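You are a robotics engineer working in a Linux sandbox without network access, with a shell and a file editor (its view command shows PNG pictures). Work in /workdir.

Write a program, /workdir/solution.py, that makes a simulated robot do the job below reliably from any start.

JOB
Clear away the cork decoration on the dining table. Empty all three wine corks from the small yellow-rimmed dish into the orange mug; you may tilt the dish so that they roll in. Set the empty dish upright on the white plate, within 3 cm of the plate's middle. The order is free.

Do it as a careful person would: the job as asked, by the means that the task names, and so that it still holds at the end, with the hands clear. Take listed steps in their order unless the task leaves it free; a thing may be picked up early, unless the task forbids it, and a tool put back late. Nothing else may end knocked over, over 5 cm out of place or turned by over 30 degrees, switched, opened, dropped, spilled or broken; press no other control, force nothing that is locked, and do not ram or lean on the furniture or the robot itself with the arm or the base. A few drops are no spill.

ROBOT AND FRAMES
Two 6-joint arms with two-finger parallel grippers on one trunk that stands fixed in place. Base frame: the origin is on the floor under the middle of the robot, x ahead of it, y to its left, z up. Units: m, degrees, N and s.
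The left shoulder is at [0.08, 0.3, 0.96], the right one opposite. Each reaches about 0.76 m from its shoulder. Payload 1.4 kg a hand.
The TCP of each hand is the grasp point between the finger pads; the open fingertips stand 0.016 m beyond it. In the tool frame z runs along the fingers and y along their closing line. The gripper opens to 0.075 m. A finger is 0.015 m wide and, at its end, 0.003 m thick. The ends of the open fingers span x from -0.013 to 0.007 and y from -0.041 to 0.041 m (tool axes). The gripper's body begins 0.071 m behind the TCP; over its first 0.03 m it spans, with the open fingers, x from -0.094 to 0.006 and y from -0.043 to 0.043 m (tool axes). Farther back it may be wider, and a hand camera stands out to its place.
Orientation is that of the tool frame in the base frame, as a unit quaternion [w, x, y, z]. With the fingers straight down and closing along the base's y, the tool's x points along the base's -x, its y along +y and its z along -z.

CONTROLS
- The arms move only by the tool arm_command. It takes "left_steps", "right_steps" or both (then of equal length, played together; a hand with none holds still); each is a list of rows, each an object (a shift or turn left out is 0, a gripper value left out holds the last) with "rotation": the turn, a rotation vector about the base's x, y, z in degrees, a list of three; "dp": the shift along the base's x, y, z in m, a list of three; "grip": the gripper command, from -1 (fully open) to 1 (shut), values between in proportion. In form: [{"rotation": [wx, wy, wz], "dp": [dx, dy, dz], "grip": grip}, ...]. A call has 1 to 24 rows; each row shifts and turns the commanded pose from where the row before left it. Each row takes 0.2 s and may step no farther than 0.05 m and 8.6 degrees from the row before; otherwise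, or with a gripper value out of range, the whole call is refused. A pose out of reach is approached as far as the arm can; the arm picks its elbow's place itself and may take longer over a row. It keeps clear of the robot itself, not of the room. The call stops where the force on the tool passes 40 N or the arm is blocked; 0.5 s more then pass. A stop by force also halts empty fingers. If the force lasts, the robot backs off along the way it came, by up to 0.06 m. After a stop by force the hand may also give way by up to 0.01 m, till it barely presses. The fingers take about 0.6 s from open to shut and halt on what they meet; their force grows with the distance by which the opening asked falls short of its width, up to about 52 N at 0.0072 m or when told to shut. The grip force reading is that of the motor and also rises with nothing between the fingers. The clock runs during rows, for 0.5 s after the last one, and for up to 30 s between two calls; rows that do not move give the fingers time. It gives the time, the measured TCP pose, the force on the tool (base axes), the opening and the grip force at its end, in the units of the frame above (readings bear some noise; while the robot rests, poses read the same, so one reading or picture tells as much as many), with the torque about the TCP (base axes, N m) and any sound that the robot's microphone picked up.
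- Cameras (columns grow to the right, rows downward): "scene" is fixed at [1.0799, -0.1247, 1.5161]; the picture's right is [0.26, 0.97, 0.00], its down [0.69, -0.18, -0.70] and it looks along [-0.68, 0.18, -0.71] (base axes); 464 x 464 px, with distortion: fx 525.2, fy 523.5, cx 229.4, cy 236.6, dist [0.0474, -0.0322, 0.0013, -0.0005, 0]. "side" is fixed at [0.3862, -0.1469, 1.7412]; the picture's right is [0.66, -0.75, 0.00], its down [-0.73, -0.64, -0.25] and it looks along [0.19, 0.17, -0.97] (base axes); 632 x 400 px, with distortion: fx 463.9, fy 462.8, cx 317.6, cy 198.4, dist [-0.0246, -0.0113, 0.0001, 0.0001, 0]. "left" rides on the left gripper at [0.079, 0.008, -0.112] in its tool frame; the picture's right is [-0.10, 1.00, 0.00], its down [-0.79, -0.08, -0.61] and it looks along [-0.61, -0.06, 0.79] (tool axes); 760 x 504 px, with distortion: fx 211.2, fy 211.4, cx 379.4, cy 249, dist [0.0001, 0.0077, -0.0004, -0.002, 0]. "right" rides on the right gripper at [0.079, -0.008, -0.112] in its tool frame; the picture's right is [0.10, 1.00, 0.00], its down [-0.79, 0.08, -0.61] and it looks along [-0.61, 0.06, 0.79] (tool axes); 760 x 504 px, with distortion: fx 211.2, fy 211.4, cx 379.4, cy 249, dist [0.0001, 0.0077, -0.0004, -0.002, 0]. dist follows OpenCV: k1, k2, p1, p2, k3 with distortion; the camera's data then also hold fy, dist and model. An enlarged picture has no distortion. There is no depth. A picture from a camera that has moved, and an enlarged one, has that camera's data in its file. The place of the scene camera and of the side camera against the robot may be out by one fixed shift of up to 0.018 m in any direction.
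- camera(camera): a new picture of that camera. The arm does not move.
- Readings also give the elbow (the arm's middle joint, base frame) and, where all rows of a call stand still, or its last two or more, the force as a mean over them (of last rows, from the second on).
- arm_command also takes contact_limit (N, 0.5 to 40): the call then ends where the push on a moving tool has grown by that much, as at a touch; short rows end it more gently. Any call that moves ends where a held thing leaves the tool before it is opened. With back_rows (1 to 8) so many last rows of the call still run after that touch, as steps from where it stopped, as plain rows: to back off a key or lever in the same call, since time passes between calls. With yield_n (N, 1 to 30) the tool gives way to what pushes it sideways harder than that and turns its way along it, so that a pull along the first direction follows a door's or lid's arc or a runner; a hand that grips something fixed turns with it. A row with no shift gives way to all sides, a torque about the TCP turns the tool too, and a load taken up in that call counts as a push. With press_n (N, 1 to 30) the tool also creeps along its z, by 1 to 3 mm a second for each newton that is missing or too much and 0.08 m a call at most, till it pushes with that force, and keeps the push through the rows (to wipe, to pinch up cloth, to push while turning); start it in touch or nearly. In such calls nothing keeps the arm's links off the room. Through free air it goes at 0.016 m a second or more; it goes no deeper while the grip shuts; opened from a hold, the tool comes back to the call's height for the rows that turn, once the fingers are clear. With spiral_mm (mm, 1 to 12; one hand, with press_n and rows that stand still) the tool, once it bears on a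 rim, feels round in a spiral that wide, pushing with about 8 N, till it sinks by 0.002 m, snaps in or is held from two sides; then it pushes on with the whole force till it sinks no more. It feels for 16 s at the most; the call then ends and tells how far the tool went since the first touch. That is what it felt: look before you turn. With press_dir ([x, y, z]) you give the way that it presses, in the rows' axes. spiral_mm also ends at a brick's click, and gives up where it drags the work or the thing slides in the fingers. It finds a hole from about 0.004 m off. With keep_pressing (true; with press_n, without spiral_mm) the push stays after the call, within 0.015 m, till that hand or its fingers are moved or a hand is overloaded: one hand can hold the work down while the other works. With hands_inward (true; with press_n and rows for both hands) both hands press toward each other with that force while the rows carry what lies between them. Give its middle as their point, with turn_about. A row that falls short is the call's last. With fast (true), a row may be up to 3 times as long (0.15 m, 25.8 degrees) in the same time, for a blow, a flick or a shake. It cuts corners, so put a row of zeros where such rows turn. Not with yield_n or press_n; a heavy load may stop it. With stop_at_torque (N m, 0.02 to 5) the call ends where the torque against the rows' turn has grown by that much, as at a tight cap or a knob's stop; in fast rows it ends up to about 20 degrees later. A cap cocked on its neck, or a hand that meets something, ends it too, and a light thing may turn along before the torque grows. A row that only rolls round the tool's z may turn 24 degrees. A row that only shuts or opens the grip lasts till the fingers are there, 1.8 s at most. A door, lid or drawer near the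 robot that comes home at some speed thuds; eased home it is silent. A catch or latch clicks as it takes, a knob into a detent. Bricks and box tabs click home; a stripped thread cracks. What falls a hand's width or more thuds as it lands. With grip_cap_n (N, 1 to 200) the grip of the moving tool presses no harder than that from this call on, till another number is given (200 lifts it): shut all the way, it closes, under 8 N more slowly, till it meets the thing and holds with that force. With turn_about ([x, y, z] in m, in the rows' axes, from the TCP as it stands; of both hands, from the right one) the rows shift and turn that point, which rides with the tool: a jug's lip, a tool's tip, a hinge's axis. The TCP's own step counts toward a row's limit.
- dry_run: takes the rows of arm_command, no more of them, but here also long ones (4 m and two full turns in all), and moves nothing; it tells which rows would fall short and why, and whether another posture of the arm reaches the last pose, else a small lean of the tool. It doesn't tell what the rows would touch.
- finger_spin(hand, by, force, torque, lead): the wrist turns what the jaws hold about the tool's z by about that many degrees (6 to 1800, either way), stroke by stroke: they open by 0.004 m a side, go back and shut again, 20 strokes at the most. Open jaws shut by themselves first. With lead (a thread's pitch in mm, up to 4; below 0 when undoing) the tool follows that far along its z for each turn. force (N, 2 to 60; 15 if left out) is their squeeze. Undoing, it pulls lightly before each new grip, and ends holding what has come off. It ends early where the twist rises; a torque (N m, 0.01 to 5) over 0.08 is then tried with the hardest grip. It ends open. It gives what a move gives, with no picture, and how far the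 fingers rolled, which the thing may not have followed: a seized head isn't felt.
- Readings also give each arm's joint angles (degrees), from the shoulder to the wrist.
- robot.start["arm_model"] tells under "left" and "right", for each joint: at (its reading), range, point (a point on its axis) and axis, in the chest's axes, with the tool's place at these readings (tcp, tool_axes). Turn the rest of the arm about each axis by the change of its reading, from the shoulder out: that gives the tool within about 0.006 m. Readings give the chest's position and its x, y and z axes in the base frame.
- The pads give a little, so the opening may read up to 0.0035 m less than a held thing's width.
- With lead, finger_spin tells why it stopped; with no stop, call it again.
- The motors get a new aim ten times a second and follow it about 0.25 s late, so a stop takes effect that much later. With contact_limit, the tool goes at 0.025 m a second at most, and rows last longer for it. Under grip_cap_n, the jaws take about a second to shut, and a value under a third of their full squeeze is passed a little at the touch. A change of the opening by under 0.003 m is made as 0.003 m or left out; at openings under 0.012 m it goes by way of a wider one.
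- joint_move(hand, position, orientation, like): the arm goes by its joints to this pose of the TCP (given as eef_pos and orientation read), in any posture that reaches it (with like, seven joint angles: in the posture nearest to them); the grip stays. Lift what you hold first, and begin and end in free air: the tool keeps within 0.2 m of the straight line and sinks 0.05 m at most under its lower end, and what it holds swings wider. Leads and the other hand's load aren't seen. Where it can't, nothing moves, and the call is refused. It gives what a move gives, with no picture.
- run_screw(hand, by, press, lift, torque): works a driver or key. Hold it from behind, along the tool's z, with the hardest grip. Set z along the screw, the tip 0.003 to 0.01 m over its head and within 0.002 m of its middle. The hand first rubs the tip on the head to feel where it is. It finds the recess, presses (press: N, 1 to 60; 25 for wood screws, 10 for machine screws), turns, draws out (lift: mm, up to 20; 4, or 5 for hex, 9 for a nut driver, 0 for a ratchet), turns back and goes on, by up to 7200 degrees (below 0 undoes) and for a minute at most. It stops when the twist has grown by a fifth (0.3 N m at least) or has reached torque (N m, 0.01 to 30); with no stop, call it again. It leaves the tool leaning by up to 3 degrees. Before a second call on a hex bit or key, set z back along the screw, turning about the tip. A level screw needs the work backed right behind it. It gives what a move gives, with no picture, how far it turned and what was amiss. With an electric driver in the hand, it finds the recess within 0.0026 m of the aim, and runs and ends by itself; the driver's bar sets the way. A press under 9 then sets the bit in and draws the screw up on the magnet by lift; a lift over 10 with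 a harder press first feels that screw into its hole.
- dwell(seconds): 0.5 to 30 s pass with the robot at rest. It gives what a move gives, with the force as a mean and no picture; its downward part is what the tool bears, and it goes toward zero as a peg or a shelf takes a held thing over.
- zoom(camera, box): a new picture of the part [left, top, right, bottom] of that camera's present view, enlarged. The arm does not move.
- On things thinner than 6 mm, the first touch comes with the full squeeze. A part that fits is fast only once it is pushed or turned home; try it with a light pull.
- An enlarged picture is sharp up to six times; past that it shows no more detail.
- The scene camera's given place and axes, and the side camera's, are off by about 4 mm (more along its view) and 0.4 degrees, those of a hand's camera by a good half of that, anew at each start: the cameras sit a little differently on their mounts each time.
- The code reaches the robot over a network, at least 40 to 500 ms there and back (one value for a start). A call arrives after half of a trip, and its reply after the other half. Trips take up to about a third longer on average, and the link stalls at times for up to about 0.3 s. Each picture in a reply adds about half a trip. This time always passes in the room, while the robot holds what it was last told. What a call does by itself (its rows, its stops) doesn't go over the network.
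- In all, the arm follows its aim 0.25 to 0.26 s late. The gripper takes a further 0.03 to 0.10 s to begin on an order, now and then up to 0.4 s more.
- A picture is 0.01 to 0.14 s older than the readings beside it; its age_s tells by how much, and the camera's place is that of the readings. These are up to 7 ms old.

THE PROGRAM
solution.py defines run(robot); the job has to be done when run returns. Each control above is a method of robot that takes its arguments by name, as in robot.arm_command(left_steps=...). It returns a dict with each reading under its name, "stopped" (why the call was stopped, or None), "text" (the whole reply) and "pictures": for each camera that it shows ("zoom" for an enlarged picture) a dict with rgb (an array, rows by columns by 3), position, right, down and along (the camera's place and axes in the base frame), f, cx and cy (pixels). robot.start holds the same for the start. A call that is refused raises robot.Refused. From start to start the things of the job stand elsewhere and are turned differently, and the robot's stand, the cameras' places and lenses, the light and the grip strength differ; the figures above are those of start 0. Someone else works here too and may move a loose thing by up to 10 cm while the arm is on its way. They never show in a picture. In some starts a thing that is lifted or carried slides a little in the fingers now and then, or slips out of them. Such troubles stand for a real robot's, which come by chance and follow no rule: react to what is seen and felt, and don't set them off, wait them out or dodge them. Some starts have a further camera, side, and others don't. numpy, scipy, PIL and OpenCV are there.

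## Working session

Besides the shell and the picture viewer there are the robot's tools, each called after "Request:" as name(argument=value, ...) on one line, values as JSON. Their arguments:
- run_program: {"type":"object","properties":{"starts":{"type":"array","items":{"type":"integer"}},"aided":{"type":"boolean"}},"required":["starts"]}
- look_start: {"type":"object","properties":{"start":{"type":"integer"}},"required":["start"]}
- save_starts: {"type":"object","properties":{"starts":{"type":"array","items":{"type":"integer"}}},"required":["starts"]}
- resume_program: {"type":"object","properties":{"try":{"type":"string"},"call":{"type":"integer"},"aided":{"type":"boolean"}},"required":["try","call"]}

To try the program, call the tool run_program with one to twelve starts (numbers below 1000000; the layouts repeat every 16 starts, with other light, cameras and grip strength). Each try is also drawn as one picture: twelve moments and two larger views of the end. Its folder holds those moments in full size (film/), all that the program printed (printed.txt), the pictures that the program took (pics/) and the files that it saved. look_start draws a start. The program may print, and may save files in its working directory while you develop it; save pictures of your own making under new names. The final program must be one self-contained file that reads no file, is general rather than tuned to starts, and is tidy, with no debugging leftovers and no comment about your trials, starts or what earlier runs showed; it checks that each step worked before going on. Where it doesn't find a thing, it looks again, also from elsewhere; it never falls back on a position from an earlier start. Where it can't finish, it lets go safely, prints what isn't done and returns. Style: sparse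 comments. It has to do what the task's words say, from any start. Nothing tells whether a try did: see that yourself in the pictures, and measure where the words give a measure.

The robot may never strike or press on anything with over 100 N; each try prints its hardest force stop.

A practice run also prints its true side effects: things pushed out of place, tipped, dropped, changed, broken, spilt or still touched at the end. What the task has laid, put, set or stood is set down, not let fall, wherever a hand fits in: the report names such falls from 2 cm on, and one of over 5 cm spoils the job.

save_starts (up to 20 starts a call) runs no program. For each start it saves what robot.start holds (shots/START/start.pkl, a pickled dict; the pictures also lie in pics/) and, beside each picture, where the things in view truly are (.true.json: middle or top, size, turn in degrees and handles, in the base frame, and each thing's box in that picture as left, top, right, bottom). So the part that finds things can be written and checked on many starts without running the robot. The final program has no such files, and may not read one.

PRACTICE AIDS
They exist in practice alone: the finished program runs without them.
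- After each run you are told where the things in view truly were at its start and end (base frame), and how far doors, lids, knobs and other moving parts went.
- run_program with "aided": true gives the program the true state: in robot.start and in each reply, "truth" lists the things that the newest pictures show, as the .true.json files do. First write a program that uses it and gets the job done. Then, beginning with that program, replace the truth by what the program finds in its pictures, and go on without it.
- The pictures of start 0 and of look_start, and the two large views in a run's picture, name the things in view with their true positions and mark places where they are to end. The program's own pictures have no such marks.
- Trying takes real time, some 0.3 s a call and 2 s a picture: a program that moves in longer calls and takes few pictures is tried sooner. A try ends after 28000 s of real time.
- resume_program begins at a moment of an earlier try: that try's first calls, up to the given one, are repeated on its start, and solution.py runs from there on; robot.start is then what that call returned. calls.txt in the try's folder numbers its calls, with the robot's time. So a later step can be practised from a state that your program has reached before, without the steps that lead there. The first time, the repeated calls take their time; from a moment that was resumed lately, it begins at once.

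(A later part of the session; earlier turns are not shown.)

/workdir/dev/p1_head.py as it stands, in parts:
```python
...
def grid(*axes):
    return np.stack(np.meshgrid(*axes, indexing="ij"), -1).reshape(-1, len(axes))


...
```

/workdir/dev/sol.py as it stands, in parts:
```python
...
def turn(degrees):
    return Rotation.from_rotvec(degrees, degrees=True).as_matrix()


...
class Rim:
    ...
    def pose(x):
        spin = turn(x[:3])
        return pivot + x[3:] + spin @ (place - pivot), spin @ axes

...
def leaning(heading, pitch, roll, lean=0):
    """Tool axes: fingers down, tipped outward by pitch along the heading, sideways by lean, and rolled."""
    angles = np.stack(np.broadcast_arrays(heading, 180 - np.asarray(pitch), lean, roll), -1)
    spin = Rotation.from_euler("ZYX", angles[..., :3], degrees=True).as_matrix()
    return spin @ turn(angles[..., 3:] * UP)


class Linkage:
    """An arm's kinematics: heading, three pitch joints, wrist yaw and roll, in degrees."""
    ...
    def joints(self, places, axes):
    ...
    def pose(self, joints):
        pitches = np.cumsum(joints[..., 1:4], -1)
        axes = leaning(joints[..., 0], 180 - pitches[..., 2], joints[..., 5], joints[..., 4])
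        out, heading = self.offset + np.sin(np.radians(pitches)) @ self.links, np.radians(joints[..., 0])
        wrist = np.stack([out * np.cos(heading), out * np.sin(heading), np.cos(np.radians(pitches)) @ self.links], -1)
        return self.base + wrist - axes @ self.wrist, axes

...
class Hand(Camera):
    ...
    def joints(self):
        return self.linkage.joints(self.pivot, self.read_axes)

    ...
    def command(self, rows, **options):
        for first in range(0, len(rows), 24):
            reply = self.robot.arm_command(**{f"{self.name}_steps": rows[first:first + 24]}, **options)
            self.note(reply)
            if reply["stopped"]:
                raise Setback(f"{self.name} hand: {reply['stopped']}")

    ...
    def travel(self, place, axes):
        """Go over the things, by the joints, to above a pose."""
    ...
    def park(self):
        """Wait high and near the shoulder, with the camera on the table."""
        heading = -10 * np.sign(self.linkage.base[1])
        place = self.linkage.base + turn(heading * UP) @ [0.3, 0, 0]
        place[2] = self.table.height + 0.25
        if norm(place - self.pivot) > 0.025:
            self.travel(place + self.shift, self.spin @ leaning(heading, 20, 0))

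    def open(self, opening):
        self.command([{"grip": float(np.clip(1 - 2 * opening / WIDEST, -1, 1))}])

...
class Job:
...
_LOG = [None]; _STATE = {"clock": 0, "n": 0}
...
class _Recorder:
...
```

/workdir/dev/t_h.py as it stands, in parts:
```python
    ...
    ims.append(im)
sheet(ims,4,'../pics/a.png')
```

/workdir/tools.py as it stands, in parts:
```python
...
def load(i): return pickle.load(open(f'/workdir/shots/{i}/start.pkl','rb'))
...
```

```bash
cd /workdir/runs/006_start0; grep -v '  go' log.txt | cut -c1-220 | head -90
```

```text
6 height 0.7546 plate 1.00
10 register scene [0.0000 0.0000 0.0000] [0.0000 0.0000 0.0000] {}
11 locate scene dish [0.5013 0.0235 0.7546]
12 locate scene mug [0.5962 -0.1856 0.7546]
13 locate scene plate [0.6864 0.1666 0.7546]
13 locate scene glass [0.4720 0.2240 0.7546]
13 register side [-0.7320 -0.2316 -0.4295] [-12.5 13.7 0.8727] {dish:0.90 mug:1.00 plate:1.00}
13 register right [-2.3 1.02 3.4] [-18.1 2.8 1.18] {dish:0.64 mug:1.00 plate:0.47}
13 register left [0.1958 -3.8 0.7562] [-16.4 3.8 6.5] {dish:0.72 mug:0.82 plate:0.74}
13 observe (dish mug plate glass) 1
14   dish view scene [-0.4784 0.1495 -0.6006] 0.8889 True
15   dish view side [-0.9093 0.7945 1.07] 0.9306 True
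16   dish view right [-0.4694 -0.4320 -1.37] 0.8056 True
17   dish view left [-1.34 -0.1967 -0.8225] 0.7361 True
17 corks 0.0059 (([0.4954 0.0275 0.7714] [-0.6822 0.7311 0.0121]) ([0.5182 0.0066 0.7899] [-0.5737 0.5506 0.6064]) ([0.5164 0.0377 0.7752] [-0.6946 0.7186 0.0331]))
17 plan right -1.46 [0.5162 0.0053 0.7965] 0.0390 [38.9 54.7 56.0 49.3 1.7 -81.8]
20 register right [-3.4 0.3411 3.5] [-11.8 1.8 0.9930] {dish:0.89 plate:1.00}
20 align dish [-0.1257 0.1697 -0.5405] 0.8750
30 register right [-3.2 0.1696 3.4] [-11.7 0.8940 -0.0212] {dish:0.72 plate:0.78}
30 align dish [-0.0477 0.1514 -0.3123] 0.7222
38 shut 0.0220
40 drop -0.4511 [0.5928 -0.1863 0.8426] [12.0 48.7 55.5 45.8 -0.0025 -0.0044] 0.0220
42 register right [-3.0 1.17 3.6] [-16.0 1.6 -0.6737] {mug:0.88 dish:0.50 plate:0.72}
42 align mug [0.8327 0.2203 -0.6925] 0.9444
49 register right [-2.9 1.42 3.9] [-15.1 1.8 -1.8] {mug:0.83 dish:0.49}
49 align mug [-0.0522 -0.0005 0.0418] 0.8472
53 register right [-2.8 1.32 3.9] [-14.1 0.6802 -0.6299] {mug:0.42 dish:0.39}
53 align mug [-0.0037 -0.0014 -0.0055] 0.4167
53 release [0.3001 -0.7943 -0.8643] 0.0220
61 register scene [0.0000 0.0000 0.0000] [0.0000 0.0000 0.0000] {}
61 register side [-0.8502 -0.2546 -0.5009] [-13.4 16.0 1.8] {dish:1.00 mug:0.88 plate:1.00}
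61 register right [-2.1 1.22 3.7] [-17.3 3.6 2.2] {dish:0.75 mug:0.78 plate:0.82}
61 register left [0.1152 -4.1 0.7292] [-17.2 4.3 4.6] {dish:0.83 mug:0.86 plate:0.75}
61 observe (dish mug plate glass) 1
62   dish view scene [-0.2788 0.1634 -0.3018] 1.00 True
63   dish view side [-0.6628 0.7402 0.4689] 1.00 True
64   dish view right [-0.6906 -0.7151 -1.5] 0.9306 True
65   dish view left [-0.7144 -1.22 -1.01] 0.8472 True
65 corks 0.0088 (([0.4909 0.0217 0.7716] [-0.7233 0.6900 0.0247]) ([0.5109 0.0337 0.7719] [-0.7299 0.6823 0.0401]))
65 plan right -5.9 [0.4890 0.0195 0.7779] 0.0560 [35.7 57.0 53.7 45.5 -5.7 -9.2]
68 register right [-2.9 -0.1165 3.1] [-12.0 -2.6 -1.39] {dish:1.00 plate:0.62}
68 align dish [-0.0182 0.0029 -0.0753] 1.00
80 register right [-2.8 -0.0205 3.1] [-11.9 -1.5 -2.5] {dish:0.72}
80 align dish [-0.0057 -0.0114 0.0005] 0.7222
90 shut 0.0416
92 drop -2.9 [0.5928 -0.1863 0.8666] [12.0 47.3 52.3 50.3 -0.0025 -0.0044] 0.0416
94 register right [-2.9 1.16 3.6] [-16.1 2.0 -1.43] {mug:0.81 dish:0.60 plate:0.76}
94 align mug [0.9753 0.2338 -0.7004] 0.9306
98 register right [-3.0 1.20 3.6] [-16.1 2.0 -1.46] {mug:0.83 dish:0.51 plate:0.74}
98 align mug [0.7564 0.2002 -0.5183] 0.9583
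102 register right [-3.0 1.10 3.5] [-15.7 1.24 -0.0612] {mug:0.69 dish:0.42 plate:0.69}
102 align mug [0.7655 0.2598 -0.5135] 0.7083
102 release [0.9726 -1.07 4.6] 0.0416
109 register scene [0.0000 0.0000 0.0000] [0.0000 0.0000 0.0000] {}
109 register side [-0.9497 -0.3000 -0.5340] [-13.8 18.1 1.26] {dish:1.00 mug:0.88 plate:1.00}
109 register right [-2.1 1.05 3.8] [-16.5 3.9 0.4951] {dish:0.96 mug:0.93 plate:0.67}
109 register left [0.1539 -4.0 0.6145] [-16.2 4.2 5.4] {dish:0.93 mug:0.90 plate:0.79}
109 observe (dish mug plate glass) 1
110   dish view scene [-0.4265 0.2644 -0.6234] 1.00 True
111   dish view side [-0.7150 0.5077 0.7622] 1.00 True
112   dish view right [-0.8329 -1.01 -0.7752] 0.9583 True
113   dish view left [-0.7626 -1.23 -1.19] 0.9306 True
113 corks 0.0104 (([0.5109 0.0335 0.7721] [-0.7212 0.6922 0.0264]))
113 plan right -5.5 [0.5087 0.0309 0.7782] 0.0560 [35.1 58.4 52.2 40.9 -6.7 -9.0]
116 register right [-3.1 -0.2728 2.9] [-11.3 -2.3 -2.1] {dish:1.00 plate:0.85}
116 align dish [0.0327 0.0674 -0.1838] 1.00
127 register right [-3.0 -0.2116 2.9] [-11.8 -1.5 -2.1] {dish:0.94}
127 align dish [-0.0034 -0.0027 0.0016] 0.9444
137 shut 0.0421
139 drop -2.9 [0.5928 -0.1863 0.8666] [12.0 47.3 52.3 50.3 -0.0025 -0.0044] 0.0421
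141 register right [-2.8 2.6 4.3] [-14.8 1.6 -0.4728] {mug:0.78 dish:0.54}
141 align mug [0.3726 0.0301 -0.2982] 0.7639
145 register right [-2.8 2.5 4.4] [-15.1 1.9 -1.18] {mug:0.81 dish:0.47}
145 align mug [0.2175 0.0020 -0.1820] 0.8056
149 register right [-2.8 2.1 4.5] [-14.9 0.9940 -0.4755] {mug:0.50 dish:0.49}
149 align mug [0.1856 0.0345 -0.1294] 0.5000
149 release [-0.6112 -1.04 -0.6338] 0.0421
157 register scene [0.0000 0.0000 0.0000] [0.0000 0.0000 0.0000] {}
157 register side [-1.05 -0.1808 -0.5787] [-12.0 19.8 3.1] {mug:0.74 plate:1.00}
157 register right [-2.3 3.4 5.0] [-7.3 0.5053 10.5] {dish:0.90 mug:1.00}
157 register left [-0.2420 -4.7 0.7468] [-20.0 5.3 -0.1039] {dish:0.92 mug:0.89 plate:0.64}
157 observe (dish mug plate glass) 1
158   dish view scene [-5.0 3.1 -2.9] 1.00 True
159   dish view side [-3.2 2.8 -0.5112] 1.00 True
160   dish view right [-0.5287 -0.6842 0.0210] 0.6806 True
161   dish view left [1.9 -2.9 -3.6] 0.6944 True
161 corks 0.0000 ()
161 plan dish left 0.0000 [0.4564 0.0373 0.7806] [-43.1 40.2 94.5 15.0 -13.9 67.7]
164 register left [-1.8 -3.4 0.9462] [-21.4 2.0 10.4] {dish:1.00 mug:0.90}
164 align dish [0.1126 -0.1192 -0.3341] 1.00
```

View /workdir/runs/006_start0/film.png

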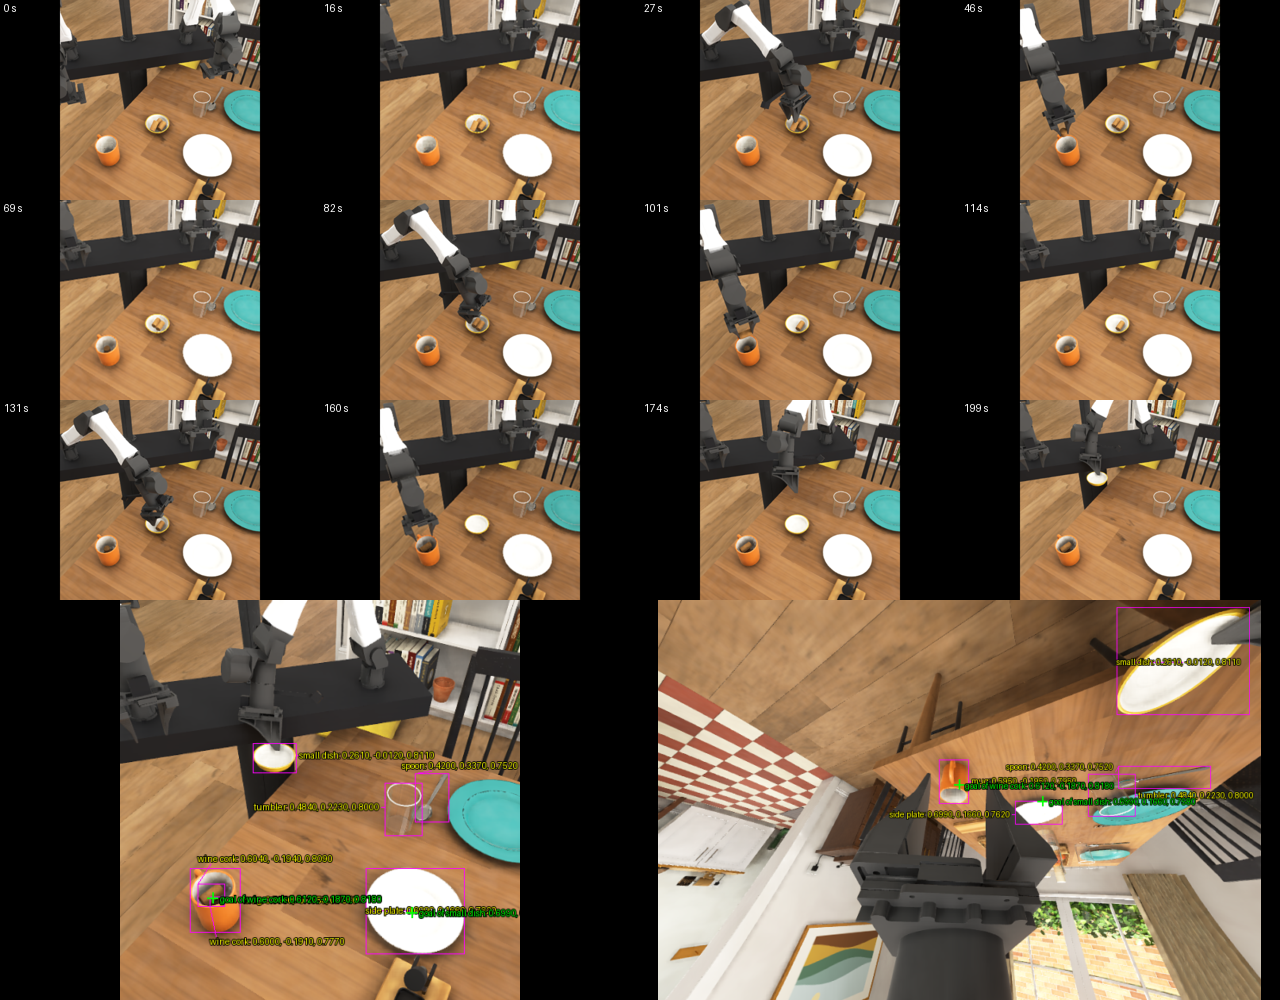

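```bash
cd /workdir/runs/006_start0; awk '$1>=113 && $1<=139 && /  go/' log.txt | cut -c1-200;  awk '$1>=164' log.txt | cut -c1-220 | head -40
```

```text
115   go right [0.4954 0.0133 0.9071] off [-2.0 -4.8 2.5] [-0.2931 -0.2806 -0.5088]
119   go right [0.5002 0.0197 0.9048] off [2.8 1.7 0.2514] [0.2451 -0.2202 0.1576]
120   go right [0.4962 0.0167 0.8931] off [-1.19 -1.32 -11.4] [-0.5999 0.8286 0.0586]
121   go right [0.4960 0.0179 0.9010] off [-1.39 -0.1223 -3.5] [-0.1575 0.3900 0.1047]
122   go right [0.4973 0.0192 0.9059] off [-0.0857 1.18 1.35] [0.0656 -0.0289 0.0059]
123   go right [0.4997 0.0222 0.8281] off [2.3 4.2 19.3] [1.01 -1.34 0.2727]
124   go right [0.4965 0.0189 0.8073] off [-0.8857 0.8777 -1.47] [-0.0350 -0.0753 -0.0195]
128   go right [0.4961 0.0192 0.7952] off [-4.2 -2.2 -5.7] [-0.4317 0.8019 -0.0452]
129   go right [0.5020 0.0219 0.8000] off [1.7 0.5418 -0.9459] [0.1784 -0.2033 -0.1336]
130   go right [0.5001 0.0216 0.7984] off [-0.1971 0.2418 -2.5] [-0.0844 0.0436 -0.0277]
131   go right [0.4990 0.0209 0.7984] off [-1.30 -0.4582 -2.5] [-0.2355 0.3721 -0.0411]
132   go right [0.5000 0.0203 0.7994] off [-0.2971 -1.06 -1.5] [-0.2086 0.3830 -0.1446]
133   go right [0.5058 0.0256 0.8041] off [2.3 0.5620 11.9] [0.5161 -0.8703 0.2701]
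134   go right [0.5055 0.0272 0.7822] off [-0.9000 -1.15 -2.2] [0.0414 -0.1693 0.3306]
135   go right [0.5125 0.0326 0.7829] off [3.9 1.7 4.6] [0.3851 -0.3841 -0.0856]
136   go right [0.5131 0.0331 0.7823] off [4.5 2.2 4.0] [0.5363 -0.7126 -0.0722]
138   go right [0.5051 0.0279 0.8843] off [-6.6 -4.7 -20.3] [-1.43 1.9 0.0810]
139   go right [0.5124 0.0339 0.9130] off [0.7000 1.30 8.4] [0.6584 -0.4975 -0.1015]
164 register left [-1.8 -3.4 0.9462] [-21.4 2.0 10.4] {dish:1.00 mug:0.90}
164 align dish [0.1126 -0.1192 -0.3341] 1.00
167   go left [0.4416 0.0399 0.9103] off [3.4 -3.0 5.7] [-0.5791 -0.5277 -0.1831]
168   go left [0.4388 0.0428 0.9032] off [0.5744 -0.0572 -1.39] [0.0224 0.0616 -0.1958]
169   go left [0.4369 0.0416 0.8112] off [-1.33 -1.26 1.23] [0.0224 0.0616 -0.1958]
172 register left [-1.01 -2.9 0.8743] [-20.2 0.9918 12.1] {dish:0.93}
172 align dish [0.0020 0.0026 0.0015] 0.9306
173   go left [0.4426 0.0402 0.8029] off [-0.2575 -1.27 0.5392] [0.3591 -0.2929 0.3317]
174   go left [0.4423 0.0421 0.8014] off [-0.5575 0.6303 -0.9608] [0.3206 -0.1880 0.2387]
175   go left [0.4428 0.0425 0.8011] off [-0.0575 1.03 -1.26] [0.2622 -0.0455 -0.0590]
176   go left [0.4430 0.0426 0.8007] off [0.1425 1.13 -1.7] [-0.1083 0.2653 -0.1067]
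177   go left [0.4427 0.0422 0.8007] off [-0.1575 0.7303 -1.7] [-0.1083 0.2653 -0.1067]
178   go left [0.4470 0.0390 0.7970] off [-1.06 -0.8712 3.0] [-0.3106 -0.0651 -0.1644]
179   go left [0.4505 0.0380 0.7850] off [-2.2 -0.4325 -1.43] [0.1320 0.3108 -0.0363]
180   go left [0.4572 0.0377 0.7801] off [0.8055 0.3864 -0.4554] [0.2130 0.1430 0.1734]
181 shut 0.0058
182   go left [0.4523 0.0421 0.7836] off [-6.0 5.6 -15.7] [1.23 1.7 -0.1371]
183   go left [0.4558 0.0379 0.7971] off [-2.5 1.40 -2.2] [0.3185 0.9667 -0.0375]
184 register left [-1.01 -2.9 0.8743] [-20.2 0.9944 12.1] {}
184 held dish Rim([0.4977 0.0218 0.8011] [-0.1259 -0.0280 0.9916] 0.8472) [0.0000 -6.0 0.0000] [-2.1 -1.8 3.1]
184 setting -inf [0.0000 0.0000 0.0000] [-114.0 156.3 0.0000 23.6 -25.9 -7.9] [0.2279 0.0189 0.8204]
185   go left [0.4562 0.0375 0.8208] off [0.4000 -0.4000 0.4118] [0.1235 -0.8625 0.2057]
186   go left [0.2023 0.0126 0.8333] off [202.3 12.6 12.9] [-1.27 -1.30 0.8196]
187 register left [-1.01 -2.9 0.8743] [-20.2 0.9944 12.1] {}
187 Traceback (most recent call last):
  File "solution.py", line 1244, in run
    try: _run(_Recorder(robot))
         ~~~~^^^^^^^^^^^^^^^^^^
  File "solution.py", line 1208, in run
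    Job(robot).run()
    ~~~~~~~~~~~~~~^^
  File "solution.py", line 1198, in run
    self.move_dish()
    ~~~~~~~~~~~~~~^^
  File "solution.py", line 1177, in move_dish
    hold = self.held_dish(view, hand, hold)
  File "solution.py", line 1139, in held_dish
    spin = spins[rim_score(view, hand.place + ring @ np.swapaxes(spins, 1, 2)).argmax()]
                 ~~~~~~~~~^^^^^^^^^^^^^^^^^^^^^^^^^^^^^^^^^^^^^^^^^^^^^^^^^^^^
  File "solution.py", line 133, in rim_score
```

```bash
cd /workdir/dev; cat > replay.py <<'E'
import pickle, numpy as np, sys
def records(path):
    f=open(path+'/record.pkl','rb'); start=pickle.load(f); L=[]
    while True:
        try: L.append(pickle.load(f))
        except EOFError: return start,L
class End(BaseException): pass
class Replay:
    class Refused(Exception): pass
    def __init__(s,path,stop=None):
        s.start,s.L=records(path); s.i=0; s.stop=stop or len(s.L)
    def __getattr__(s,name):
        def call(**k):
            import sol
            if s.i>=s.stop or s.L[s.i][0]!=name: raise End((s.i,name))
            s.i+=1; sol._STATE['n']=s.i; return s.L[s.i-1][2]
        return call
E
cat > t_lag.py <<'E'
from sol import *
from replay import records
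from base import pose
import sys
def lags(path,side):
    st,L=records(path); lk=Linkage(st['arm_model'][side],np.array(st['chest position']))
    p,R=pose(st,side); out=[]; q0=lk.joints(p,R)
    for n,(name,k,r) in enumerate(L,1):
        if name!='arm_command' or side+'_steps' not in k: continue
        c0=lk.joints(p,R)
        for row in k[side+'_steps']:
            cl=lk.joints(p,R)
            p=p+row.get('dp',0); R=turn(np.array(row.get('rotation',[0,0,0]),float))@R
        c=lk.joints(p,R); q=lk.joints(*pose(r,side))
        out.append((n,c,q,c-c0,q-q0,r)); q0=q
    return out
if __name__=='__main__':
    np.set_printoptions(precision=2,suppress=True,linewidth=200,formatter={'float':lambda x:'%6.2f'%x})
    for n,c,q,dc,dq,r in lags(sys.argv[1],sys.argv[2]):
        if int(sys.argv[3])<=n<=int(sys.argv[4]): print('%3d'%n,'lag',c-q,'dcmd',np.clip(dc,-99,99),'dq',np.clip(dq,-99,99)[:4],np.array(r[sys.argv[2]+'_ft_force']))
E
python t_lag.py ../runs/006_start0 right 65 150
```

```text
 66 lag [ -0.66  -0.37   0.22  -0.11  -0.32  -0.63] dcmd [  0.00   0.00   0.00   0.00   0.00   0.00] dq [  0.15  -0.05  -0.00   0.22] [  0.30   0.50   0.00]
 67 lag [ -0.05   0.69  -0.61  -0.12  -0.65  -0.55] dcmd [ 23.42  49.49 -41.15 -13.80  -6.11  -7.19] dq [ 22.80  48.43 -40.33 -13.78] [ -9.00  -5.40  -1.90]
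 71 lag [  0.09   0.72  -0.69   0.55  -0.73  -0.22] dcmd [  0.69   2.16  -4.01   2.61  -1.74   0.11] dq [  0.55   2.13  -3.92   1.94] [ -7.00  -5.00  -2.10]
 72 lag [  0.04   0.68  -0.69   0.46  -0.46   0.07] dcmd [  0.14  -0.01  -0.01   0.62  -0.08   0.34] dq [  0.20   0.04  -0.01   0.71] [-11.10  -7.20  -3.30]
 73 lag [ -0.03   0.33   1.22  -0.99  -0.27   0.24] dcmd [ -0.05   4.08  14.37 -18.57   0.27   0.29] dq [  0.01   4.42  12.47 -17.12] [  0.10   0.30   1.80]
 74 lag [ -0.04  -0.07   0.75  -0.59  -0.09   0.20] dcmd [ -0.07  -0.32   1.91  -1.48   0.19   0.17] dq [ -0.05   0.08   2.38  -1.88] [  1.90   1.30   1.20]
 75 lag [ -0.03  -0.38   0.17  -0.34  -0.10   0.23] dcmd [ -0.01  -0.46  -0.38   0.37   0.17  -0.04] dq [ -0.02  -0.15   0.20   0.12] [  2.60   1.20   0.00]
 76 lag [ -0.01  -0.72   0.00   0.18  -0.05   0.04] dcmd [  0.01  -0.29  -0.61   0.26  -0.00   0.04] dq [ -0.00   0.05  -0.44  -0.26] [ -1.50  -0.40  -1.00]
 77 lag [  0.09  -0.93  -0.16   0.05   0.04   0.02] dcmd [  0.02  -0.34  -0.18   0.53   0.05  -0.19] dq [ -0.09  -0.13  -0.01   0.65] [  6.40   3.70  -1.50]
 81 lag [  0.03   0.00   0.09  -0.36   0.07   0.02] dcmd [  0.17   1.06  -0.82  -0.77   0.26   0.02] dq [  0.23   0.13  -1.07  -0.36] [  3.10   2.30  -0.60]
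 82 lag [  0.03   0.86  -0.09  -0.08  -0.06  -0.01] dcmd [ -0.06   0.95   0.21  -0.38   0.03   0.00] dq [ -0.05   0.09   0.38  -0.67] [ -4.10  -2.90   1.90]
 83 lag [ -0.07   0.63  -0.05   0.01  -0.23  -0.15] dcmd [ -0.01   0.89  -0.22   0.30  -0.14  -0.03] dq [  0.09   1.12  -0.26   0.22] [ -5.50  -4.50   0.80]
 84 lag [ -0.06   0.44  -0.06   0.21  -0.38  -0.19] dcmd [ -0.10  -0.26   0.10   0.07  -0.17  -0.13] dq [ -0.10  -0.07   0.11  -0.14] [ -3.30  -2.10   0.00]
 85 lag [ -0.06   0.26  -0.03   0.26  -0.51  -0.24] dcmd [  0.01  -0.19  -0.02   0.20  -0.15  -0.04] dq [  0.01  -0.00  -0.05   0.16] [ -1.00  -0.30   0.50]
 86 lag [  0.10   0.62  -0.26  -0.30  -0.23   0.02] dcmd [  0.12   1.60  -1.18  -0.55  -0.07   0.07] dq [ -0.04   1.24  -0.95   0.01] [ -5.80  -4.10   0.90]
 87 lag [  0.19   0.39   0.34  -1.00   0.02   0.32] dcmd [  0.27   2.02  -1.44  -1.02   0.33   0.36] dq [  0.18   2.25  -2.04  -0.32] [ -4.50  -3.00   1.30]
 88 lag [  0.16   0.84  -0.01   0.03   0.06   0.22] dcmd [  0.17   1.08  -0.37  -1.04   0.29   0.38] dq [  0.20   0.62  -0.02  -2.07] [  1.90   0.70   1.10]
 89 lag [  0.07   0.98   0.22   0.61  -0.23   0.14] dcmd [ -0.02   0.46  -0.34   1.02   0.04  -0.10] dq [  0.07   0.32  -0.57   0.44] [  5.20   3.00   2.50]
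 90 lag [  0.05   0.76   0.40   0.01  -0.34   0.10] dcmd [  0.00   0.00   0.00   0.00   0.00   0.00] dq [  0.02   0.22  -0.18   0.60] [ -4.60  -4.20   2.30]
 91 lag [  0.06  -0.43  -0.92   0.59  -0.37   0.06] dcmd [  0.00  -6.13 -17.52  23.64   0.00   0.00] dq [ -0.01  -4.93 -16.20  23.06] [  0.50   0.00  -1.30]
 92 lag [ -0.05  -0.53  -0.23   0.12  -0.41   0.10] dcmd [  0.01  -0.11  -3.28   1.45  -0.03  -0.03] dq [  0.13  -0.02  -3.97   1.92] [ -6.90  -5.50  -2.80]
 93 lag [ -0.27  -1.33   0.84  -0.48  -0.26   0.07] dcmd [-23.29  -3.82   8.69  -9.29   5.51   9.83] dq [-23.07  -3.01   7.62  -8.70] [  1.40  -0.10   0.20]
 97 lag [ -0.21  -1.27   0.81  -0.86   0.06   0.31] dcmd [ -0.67  -1.30   3.07  -3.21   0.19   0.01] dq [ -0.73  -1.37   3.11  -2.82] [  5.50   1.70   0.20]
 99 lag [ -0.16  -0.64   0.30  -0.47  -0.08   0.32] dcmd [  0.03   0.81   6.69  -7.91   0.27   0.22] dq [ -0.02   0.18   7.20  -8.30] [ -2.00  -0.20  -0.40]
100 lag [ -0.27   0.04   0.21  -0.55  -0.31   0.19] dcmd [  0.05   0.70  -0.66   0.47  -0.14   0.01] dq [  0.16   0.02  -0.56   0.54] [ -7.40  -1.90  -1.10]
101 lag [ -0.24   0.44   0.08  -0.43  -0.37   0.04] dcmd [ -0.11   0.69  -0.13  -0.06  -0.23  -0.13] dq [ -0.15   0.29   0.00  -0.17] [-11.30  -2.20  -1.40]
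103 lag [ -0.23   0.31   0.24  -0.45  -0.26   0.01] dcmd [  0.00   0.00   0.00   0.00   0.00   0.00] dq [ -0.00   0.13  -0.16   0.02] [ -6.30  -0.90  -0.80]
104 lag [ -0.26  -0.14  -0.38   0.01  -0.42   0.03] dcmd [  0.00  -0.88  -6.10   6.98   0.00   0.00] dq [  0.03  -0.43  -5.49   6.53] [ -6.50  -0.30  -3.00]
105 lag [ -0.01  -0.89   1.10  -0.09  -0.08  -0.01] dcmd [ -1.12 -51.21  44.10  18.72   0.84  -3.89] dq [ -1.37 -50.47  42.63  18.81] [  2.10   0.80   1.70]
114 lag [ -0.09  -0.72   0.86  -0.26  -0.11  -0.21] dcmd [  0.00   0.00   0.00   0.00   0.00   0.00] dq [  0.08  -0.16   0.23   0.18] [  3.00   1.10   1.30]
115 lag [  0.22   0.49  -0.09  -0.47  -0.58  -0.18] dcmd [ 23.74  49.09 -41.03 -18.55  -6.36  -6.59] dq [ 23.42  47.88 -40.08 -18.34] [-11.20  -7.00  -2.40]
119 lag [  0.27  -0.15   1.00  -0.62  -0.43  -0.04] dcmd [  0.48   1.85  -3.38   2.07  -2.11   0.16] dq [  0.43   2.49  -4.46   2.22] [  2.80   1.40   0.00]
120 lag [  0.34  -0.98   0.20  -0.03  -0.34   0.11] dcmd [  0.05  -0.65   1.10  -0.14   0.15   0.14] dq [ -0.01   0.18   1.89  -0.72] [  4.70   1.80   1.50]
121 lag [  0.31  -1.07  -0.30   0.16  -0.20   0.14] dcmd [  0.06  -0.79  -0.87   0.61   0.10   0.14] dq [  0.09  -0.69  -0.36   0.42] [ -1.00  -0.30  -2.30]
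122 lag [  0.20  -1.15   0.11  -0.10  -0.21   0.03] dcmd [ -0.03  -0.12  -0.46   0.17   0.14   0.03] dq [  0.07  -0.05  -0.87   0.44] [  0.00  -0.20  -2.20]
123 lag [ -0.03   0.34   1.35  -1.14  -0.23  -0.00] dcmd [ -0.11   4.06  15.09 -19.07  -0.02  -0.11] dq [  0.12   2.57  13.85 -18.04] [  2.20   0.90   2.50]
124 lag [ -0.19   0.42   0.88  -0.68  -0.39  -0.13] dcmd [ -0.23   2.02   0.27  -0.60  -0.01  -0.03] dq [ -0.07   1.95   0.74  -1.06] [  1.90   0.80   1.90]
128 lag [ -0.21   0.30   0.01  -0.58  -0.28  -0.21] dcmd [ -0.09   1.74  -1.74   0.06  -0.01  -0.11] dq [ -0.07   1.86  -0.88  -0.04] [ -5.20  -3.50   0.50]
129 lag [ -0.16   0.02   0.21  -0.23  -0.31  -0.31] dcmd [ -0.02  -0.13  -0.83   0.08   0.10  -0.08] dq [ -0.07   0.14  -1.03  -0.28] [  2.80   1.90   0.10]
130 lag [ -0.21  -0.26   0.17   0.01  -0.38  -0.35] dcmd [  0.05  -0.27   0.19   0.36  -0.02  -0.10] dq [  0.10   0.02   0.22   0.12] [ -0.60   0.00  -0.60]
131 lag [ -0.24  -0.53   0.22  -0.19  -0.38  -0.41] dcmd [ -0.05  -0.28  -0.04   0.25  -0.07  -0.04] dq [ -0.02  -0.02  -0.09   0.45] [ -3.30  -1.40   0.30]
132 lag [ -0.15  -0.83   0.55  -0.66  -0.34  -0.47] dcmd [ -0.03  -0.27   0.04  -0.21   0.00  -0.06] dq [ -0.12   0.03  -0.29   0.26] [ -5.20  -2.10  -0.90]
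133 lag [ -0.07   0.51   0.53  -1.00  -0.29  -0.16] dcmd [  0.23   1.65  -1.25  -0.85   0.11   0.06] dq [  0.16   0.31  -1.22  -0.51] [ -5.30  -3.90   0.50]
134 lag [ -0.02   0.83  -0.68   0.00  -0.16   0.21] dcmd [  0.20   3.21  -1.78  -0.48   0.12   0.43] dq [  0.15   2.89  -0.57  -1.48] [ -5.50  -4.60   2.30]
135 lag [  0.08   0.68   0.52  -0.51  -0.10   0.16] dcmd [  0.15   1.73  -2.47   0.86   0.17   0.45] dq [  0.05   1.88  -3.67   1.37] [ -6.90  -5.40   1.80]
136 lag [  0.15   0.61   1.32  -0.35  -0.12   0.12] dcmd [  0.10  -0.13   1.20  -0.52   0.07  -0.05] dq [  0.03  -0.07   0.40  -0.68] [  1.60  -0.50   4.00]
137 lag [  0.04   0.42   0.71   0.27  -0.37   0.06] dcmd [  0.00   0.00   0.00   0.00   0.00   0.00] dq [  0.11   0.19   0.61  -0.62] [ -0.80  -2.40   1.70]
138 lag [  0.09  -0.81  -0.88   0.66  -0.24   0.25] dcmd [  0.00  -6.60 -16.88  23.48   0.00   0.00] dq [ -0.04  -5.36 -15.28  23.08] [ -1.80  -1.80  -2.30]
139 lag [  0.07  -0.05  -0.62   0.47  -0.12   0.00] dcmd [  0.05  -0.13  -3.55   1.25   0.14   0.19] dq [  0.06  -0.89  -3.81   1.44] [ -8.30  -6.40  -2.80]
140 lag [ -0.23  -1.91   2.19  -1.15   0.08  -0.00] dcmd [-22.75  -4.17   8.80  -3.13   6.44   9.11] dq [-22.45  -2.32   5.98  -1.51] [ 12.40   1.90   2.10]
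144 lag [ -0.35  -1.64   1.59  -0.97  -0.19   0.20] dcmd [ -0.33  -4.08   8.61  -7.80   1.56   0.75] dq [ -0.21  -4.34   9.21  -7.98] [  9.80   2.00   1.50]
146 lag [ -0.22  -0.58   0.61  -0.20  -0.25   0.41] dcmd [ -0.16   1.29   5.52  -6.94  -0.23   0.32] dq [ -0.28   0.23   6.51  -7.71] [ 11.40   2.80   0.30]
147 lag [ -0.24   0.44  -0.01   0.04  -0.44   0.27] dcmd [  0.12   1.08  -1.04   0.81  -0.07   0.21] dq [  0.14   0.06  -0.42   0.58] [ -8.00  -1.80  -1.10]
148 lag [ -0.21   0.53  -0.46   0.33  -0.40   0.10] dcmd [ -0.02   1.04  -0.67   0.26  -0.18  -0.14] dq [ -0.04   0.95  -0.21  -0.04] [ -5.30  -1.00   0.60]
150 lag [ -0.22   0.21   0.11  -0.06  -0.42  -0.03] dcmd [  0.00   0.00   0.00   0.00   0.00   0.00] dq [  0.01   0.32  -0.57   0.39] [ -6.60  -1.70  -0.80]
```

```bash
cd /workdir/dev; cat > x1.py <<'E'
def run(robot):
    _LOG[0] = open("log.txt", "w")
    robot=_Recorder(robot); job=Job(robot); h=job.hands[0]
    for k in job.hands: k.park()
    P=np.array([0.5,0.0,0.95]); R=leaning(36,25,-10)
    h.travel(P,R)
    def mv(d,n,ease=False):
        w=np.sin(np.pi*(np.arange(n)+0.5)/n)**2 if ease else np.ones(n); w=w/w.sum()
        h.command([{"dp":(np.array(d)*x).tolist()} for x in w])
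    def rest(): h.command([{}]*4)
    z=R[:,2]
    for n,e in ((2,False),(6,False),(12,False),(24,False),(12,True)):
        for s in (-1,1):
            mv(s*0.035*z,n,e); rest()
    for s in (-1,1):
        for i in range(8): mv(s*0.003*z,3)
    for s in (1,-1):
        for i in range(8): mv([0,0,s*0.002],1)
    for s in (-1,1):
        for i in range(6): mv([s*0.0016,s*0.0012,0],1)
E
cat sol.py x1.py > ../solution.py
```

```text
(no output)
```

Request:
run_program(starts=[0,21])

```text
start 0: the program ran to its end; ended at 104 s after 69 calls; force stops 0; side effects: none; picture: runs/007_start0/film.png
truly, at the start (base frame, m): wine cork middle [0.51, 0.025, 0.768], turned 43.0 degrees; mug middle [0.595, -0.195, 0.795], turned -156.0 degrees; wine cork middle [0.533, 0.004, 0.786], turned 53.0 degrees; wine cork middle [0.531, 0.036, 0.772], turned 43.0 degrees; small dish middle [0.516, 0.021, 0.765], turned 45.0 degrees; side plate middle [0.699, 0.166, 0.762], turned 46.0 degrees; spoon middle [0.42, 0.337, 0.752], turned -135.0 degrees; tumbler middle [0.484, 0.223, 0.8], turned 45.0 degrees; dinner plate middle [0.537, 0.453, 0.762], turned 45.0 degrees; fork middle [0.651, 0.566, 0.751], turned -135.0 degrees
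truly, at the end (base frame, m): wine cork middle [0.51, 0.025, 0.768], turned 43.0 degrees; mug middle [0.595, -0.195, 0.795], turned -156.0 degrees; wine cork middle [0.533, 0.004, 0.786], turned 53.0 degrees; wine cork middle [0.531, 0.036, 0.772], turned 43.0 degrees; small dish middle [0.516, 0.021, 0.765], turned 45.0 degrees; side plate middle [0.699, 0.166, 0.762], turned 46.0 degrees; tumbler middle [0.484, 0.223, 0.8], turned 45.0 degrees; spoon middle [0.42, 0.337, 0.752], turned -135.0 degrees; dinner plate middle [0.537, 0.453, 0.762], turned 45.0 degrees; nutcracker lever middle [0.879, 0.068, 0.925], turned to 0.1 degrees (shut 0.0, open 60.0); lever nutcracker middle [0.905, 0.042, 0.787], turned 45.0 degrees
truly, parts that move: nutcracker lever turns from 0 (shut) to 60 (open) degrees: 0.1 at the start, 0.1 to 0.1 on the way, 0.1 at the end

start 21: the program ran to its end; ended at 92 s after 68 calls; force stops 0; side effects: none; picture: runs/007_start21/film.png
truly, at the start (base frame, m): wine cork middle [0.475, 0.131, 0.768], turned 43.0 degrees; mug middle [0.436, -0.011, 0.795], turned -83.0 degrees; wine cork middle [0.498, 0.11, 0.786], turned 53.0 degrees; wine cork middle [0.496, 0.142, 0.772], turned 43.0 degrees; small dish middle [0.481, 0.127, 0.765], turned 45.0 degrees; side plate middle [0.656, 0.305, 0.762], turned 122.0 degrees; tumbler middle [0.449, 0.329, 0.8], turned 45.0 degrees; spoon middle [0.385, 0.443, 0.752], turned -135.0 degrees
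truly, at the end (base frame, m): wine cork middle [0.475, 0.131, 0.768], turned 43.0 degrees; mug middle [0.436, -0.011, 0.795], turned -83.0 degrees; wine cork middle [0.498, 0.11, 0.786], turned 53.0 degrees; wine cork middle [0.496, 0.142, 0.772], turned 43.0 degrees; small dish middle [0.481, 0.127, 0.765], turned 45.0 degrees; side plate middle [0.656, 0.305, 0.762], turned 122.0 degrees; tumbler middle [0.449, 0.329, 0.8], turned 45.0 degrees; spoon middle [0.385, 0.443, 0.752], turned -135.0 degrees; nutcracker lever middle [0.844, 0.174, 0.925], turned to 0.1 degrees (shut 0.0, open 60.0); dinner plate middle [0.502, 0.559, 0.762], turned 45.0 degrees; lever nutcracker middle [0.87, 0.148, 0.787], turned 45.0 degrees
truly, parts that move: nutcracker lever turns from 0 (shut) to 60 (open) degrees: 0.1 at the start, 0.1 to 0.1 on the way, 0.1 at the end
```

```bash
cd /workdir/dev; cat > t_lag2.py <<'E'
from t_lag import *
import matplotlib; matplotlib.use('Agg'); import matplotlib.pyplot as plt
f,ax=plt.subplots(2*(len(sys.argv)-1),1,figsize=(13,5*(len(sys.argv)-1)))
for i,path in enumerate(sys.argv[1:]):
    o=lags(path,'right'); st,L=records(path); lk=Linkage(st['arm_model']['right'],np.array(st['chest position']))
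    n=[x[0] for x in o]; c=np.array([x[1] for x in o]); q=np.array([x[2] for x in o])
    ax[2*i].plot(n,(c-q)[:,:4],'.-'); ax[2*i].grid(); ax[2*i].legend(['head','sh','el','wr'],ncol=4)
    d=(lk.pose(c)[0]-lk.pose(q)[0])*1000; ax[2*i+1].plot(n,d,'.-'); ax[2*i+1].plot(n,(lk.pose(c)[0][:,2]-0.95)*300,'k:'); ax[2*i+1].grid(); ax[2*i+1].set_ylim(-15,15)
plt.tight_layout(); plt.savefig('../pics/a.png',dpi=85)
E
python t_lag2.py ../runs/007_start0 ../runs/007_start21 2>&1 | tail -3
```

```text
    import matplotlib; matplotlib.use('Agg'); import matplotlib.pyplot as plt
    ^^^^^^^^^^^^^^^^^
ModuleNotFoundError: No module named 'matplotlib'
```

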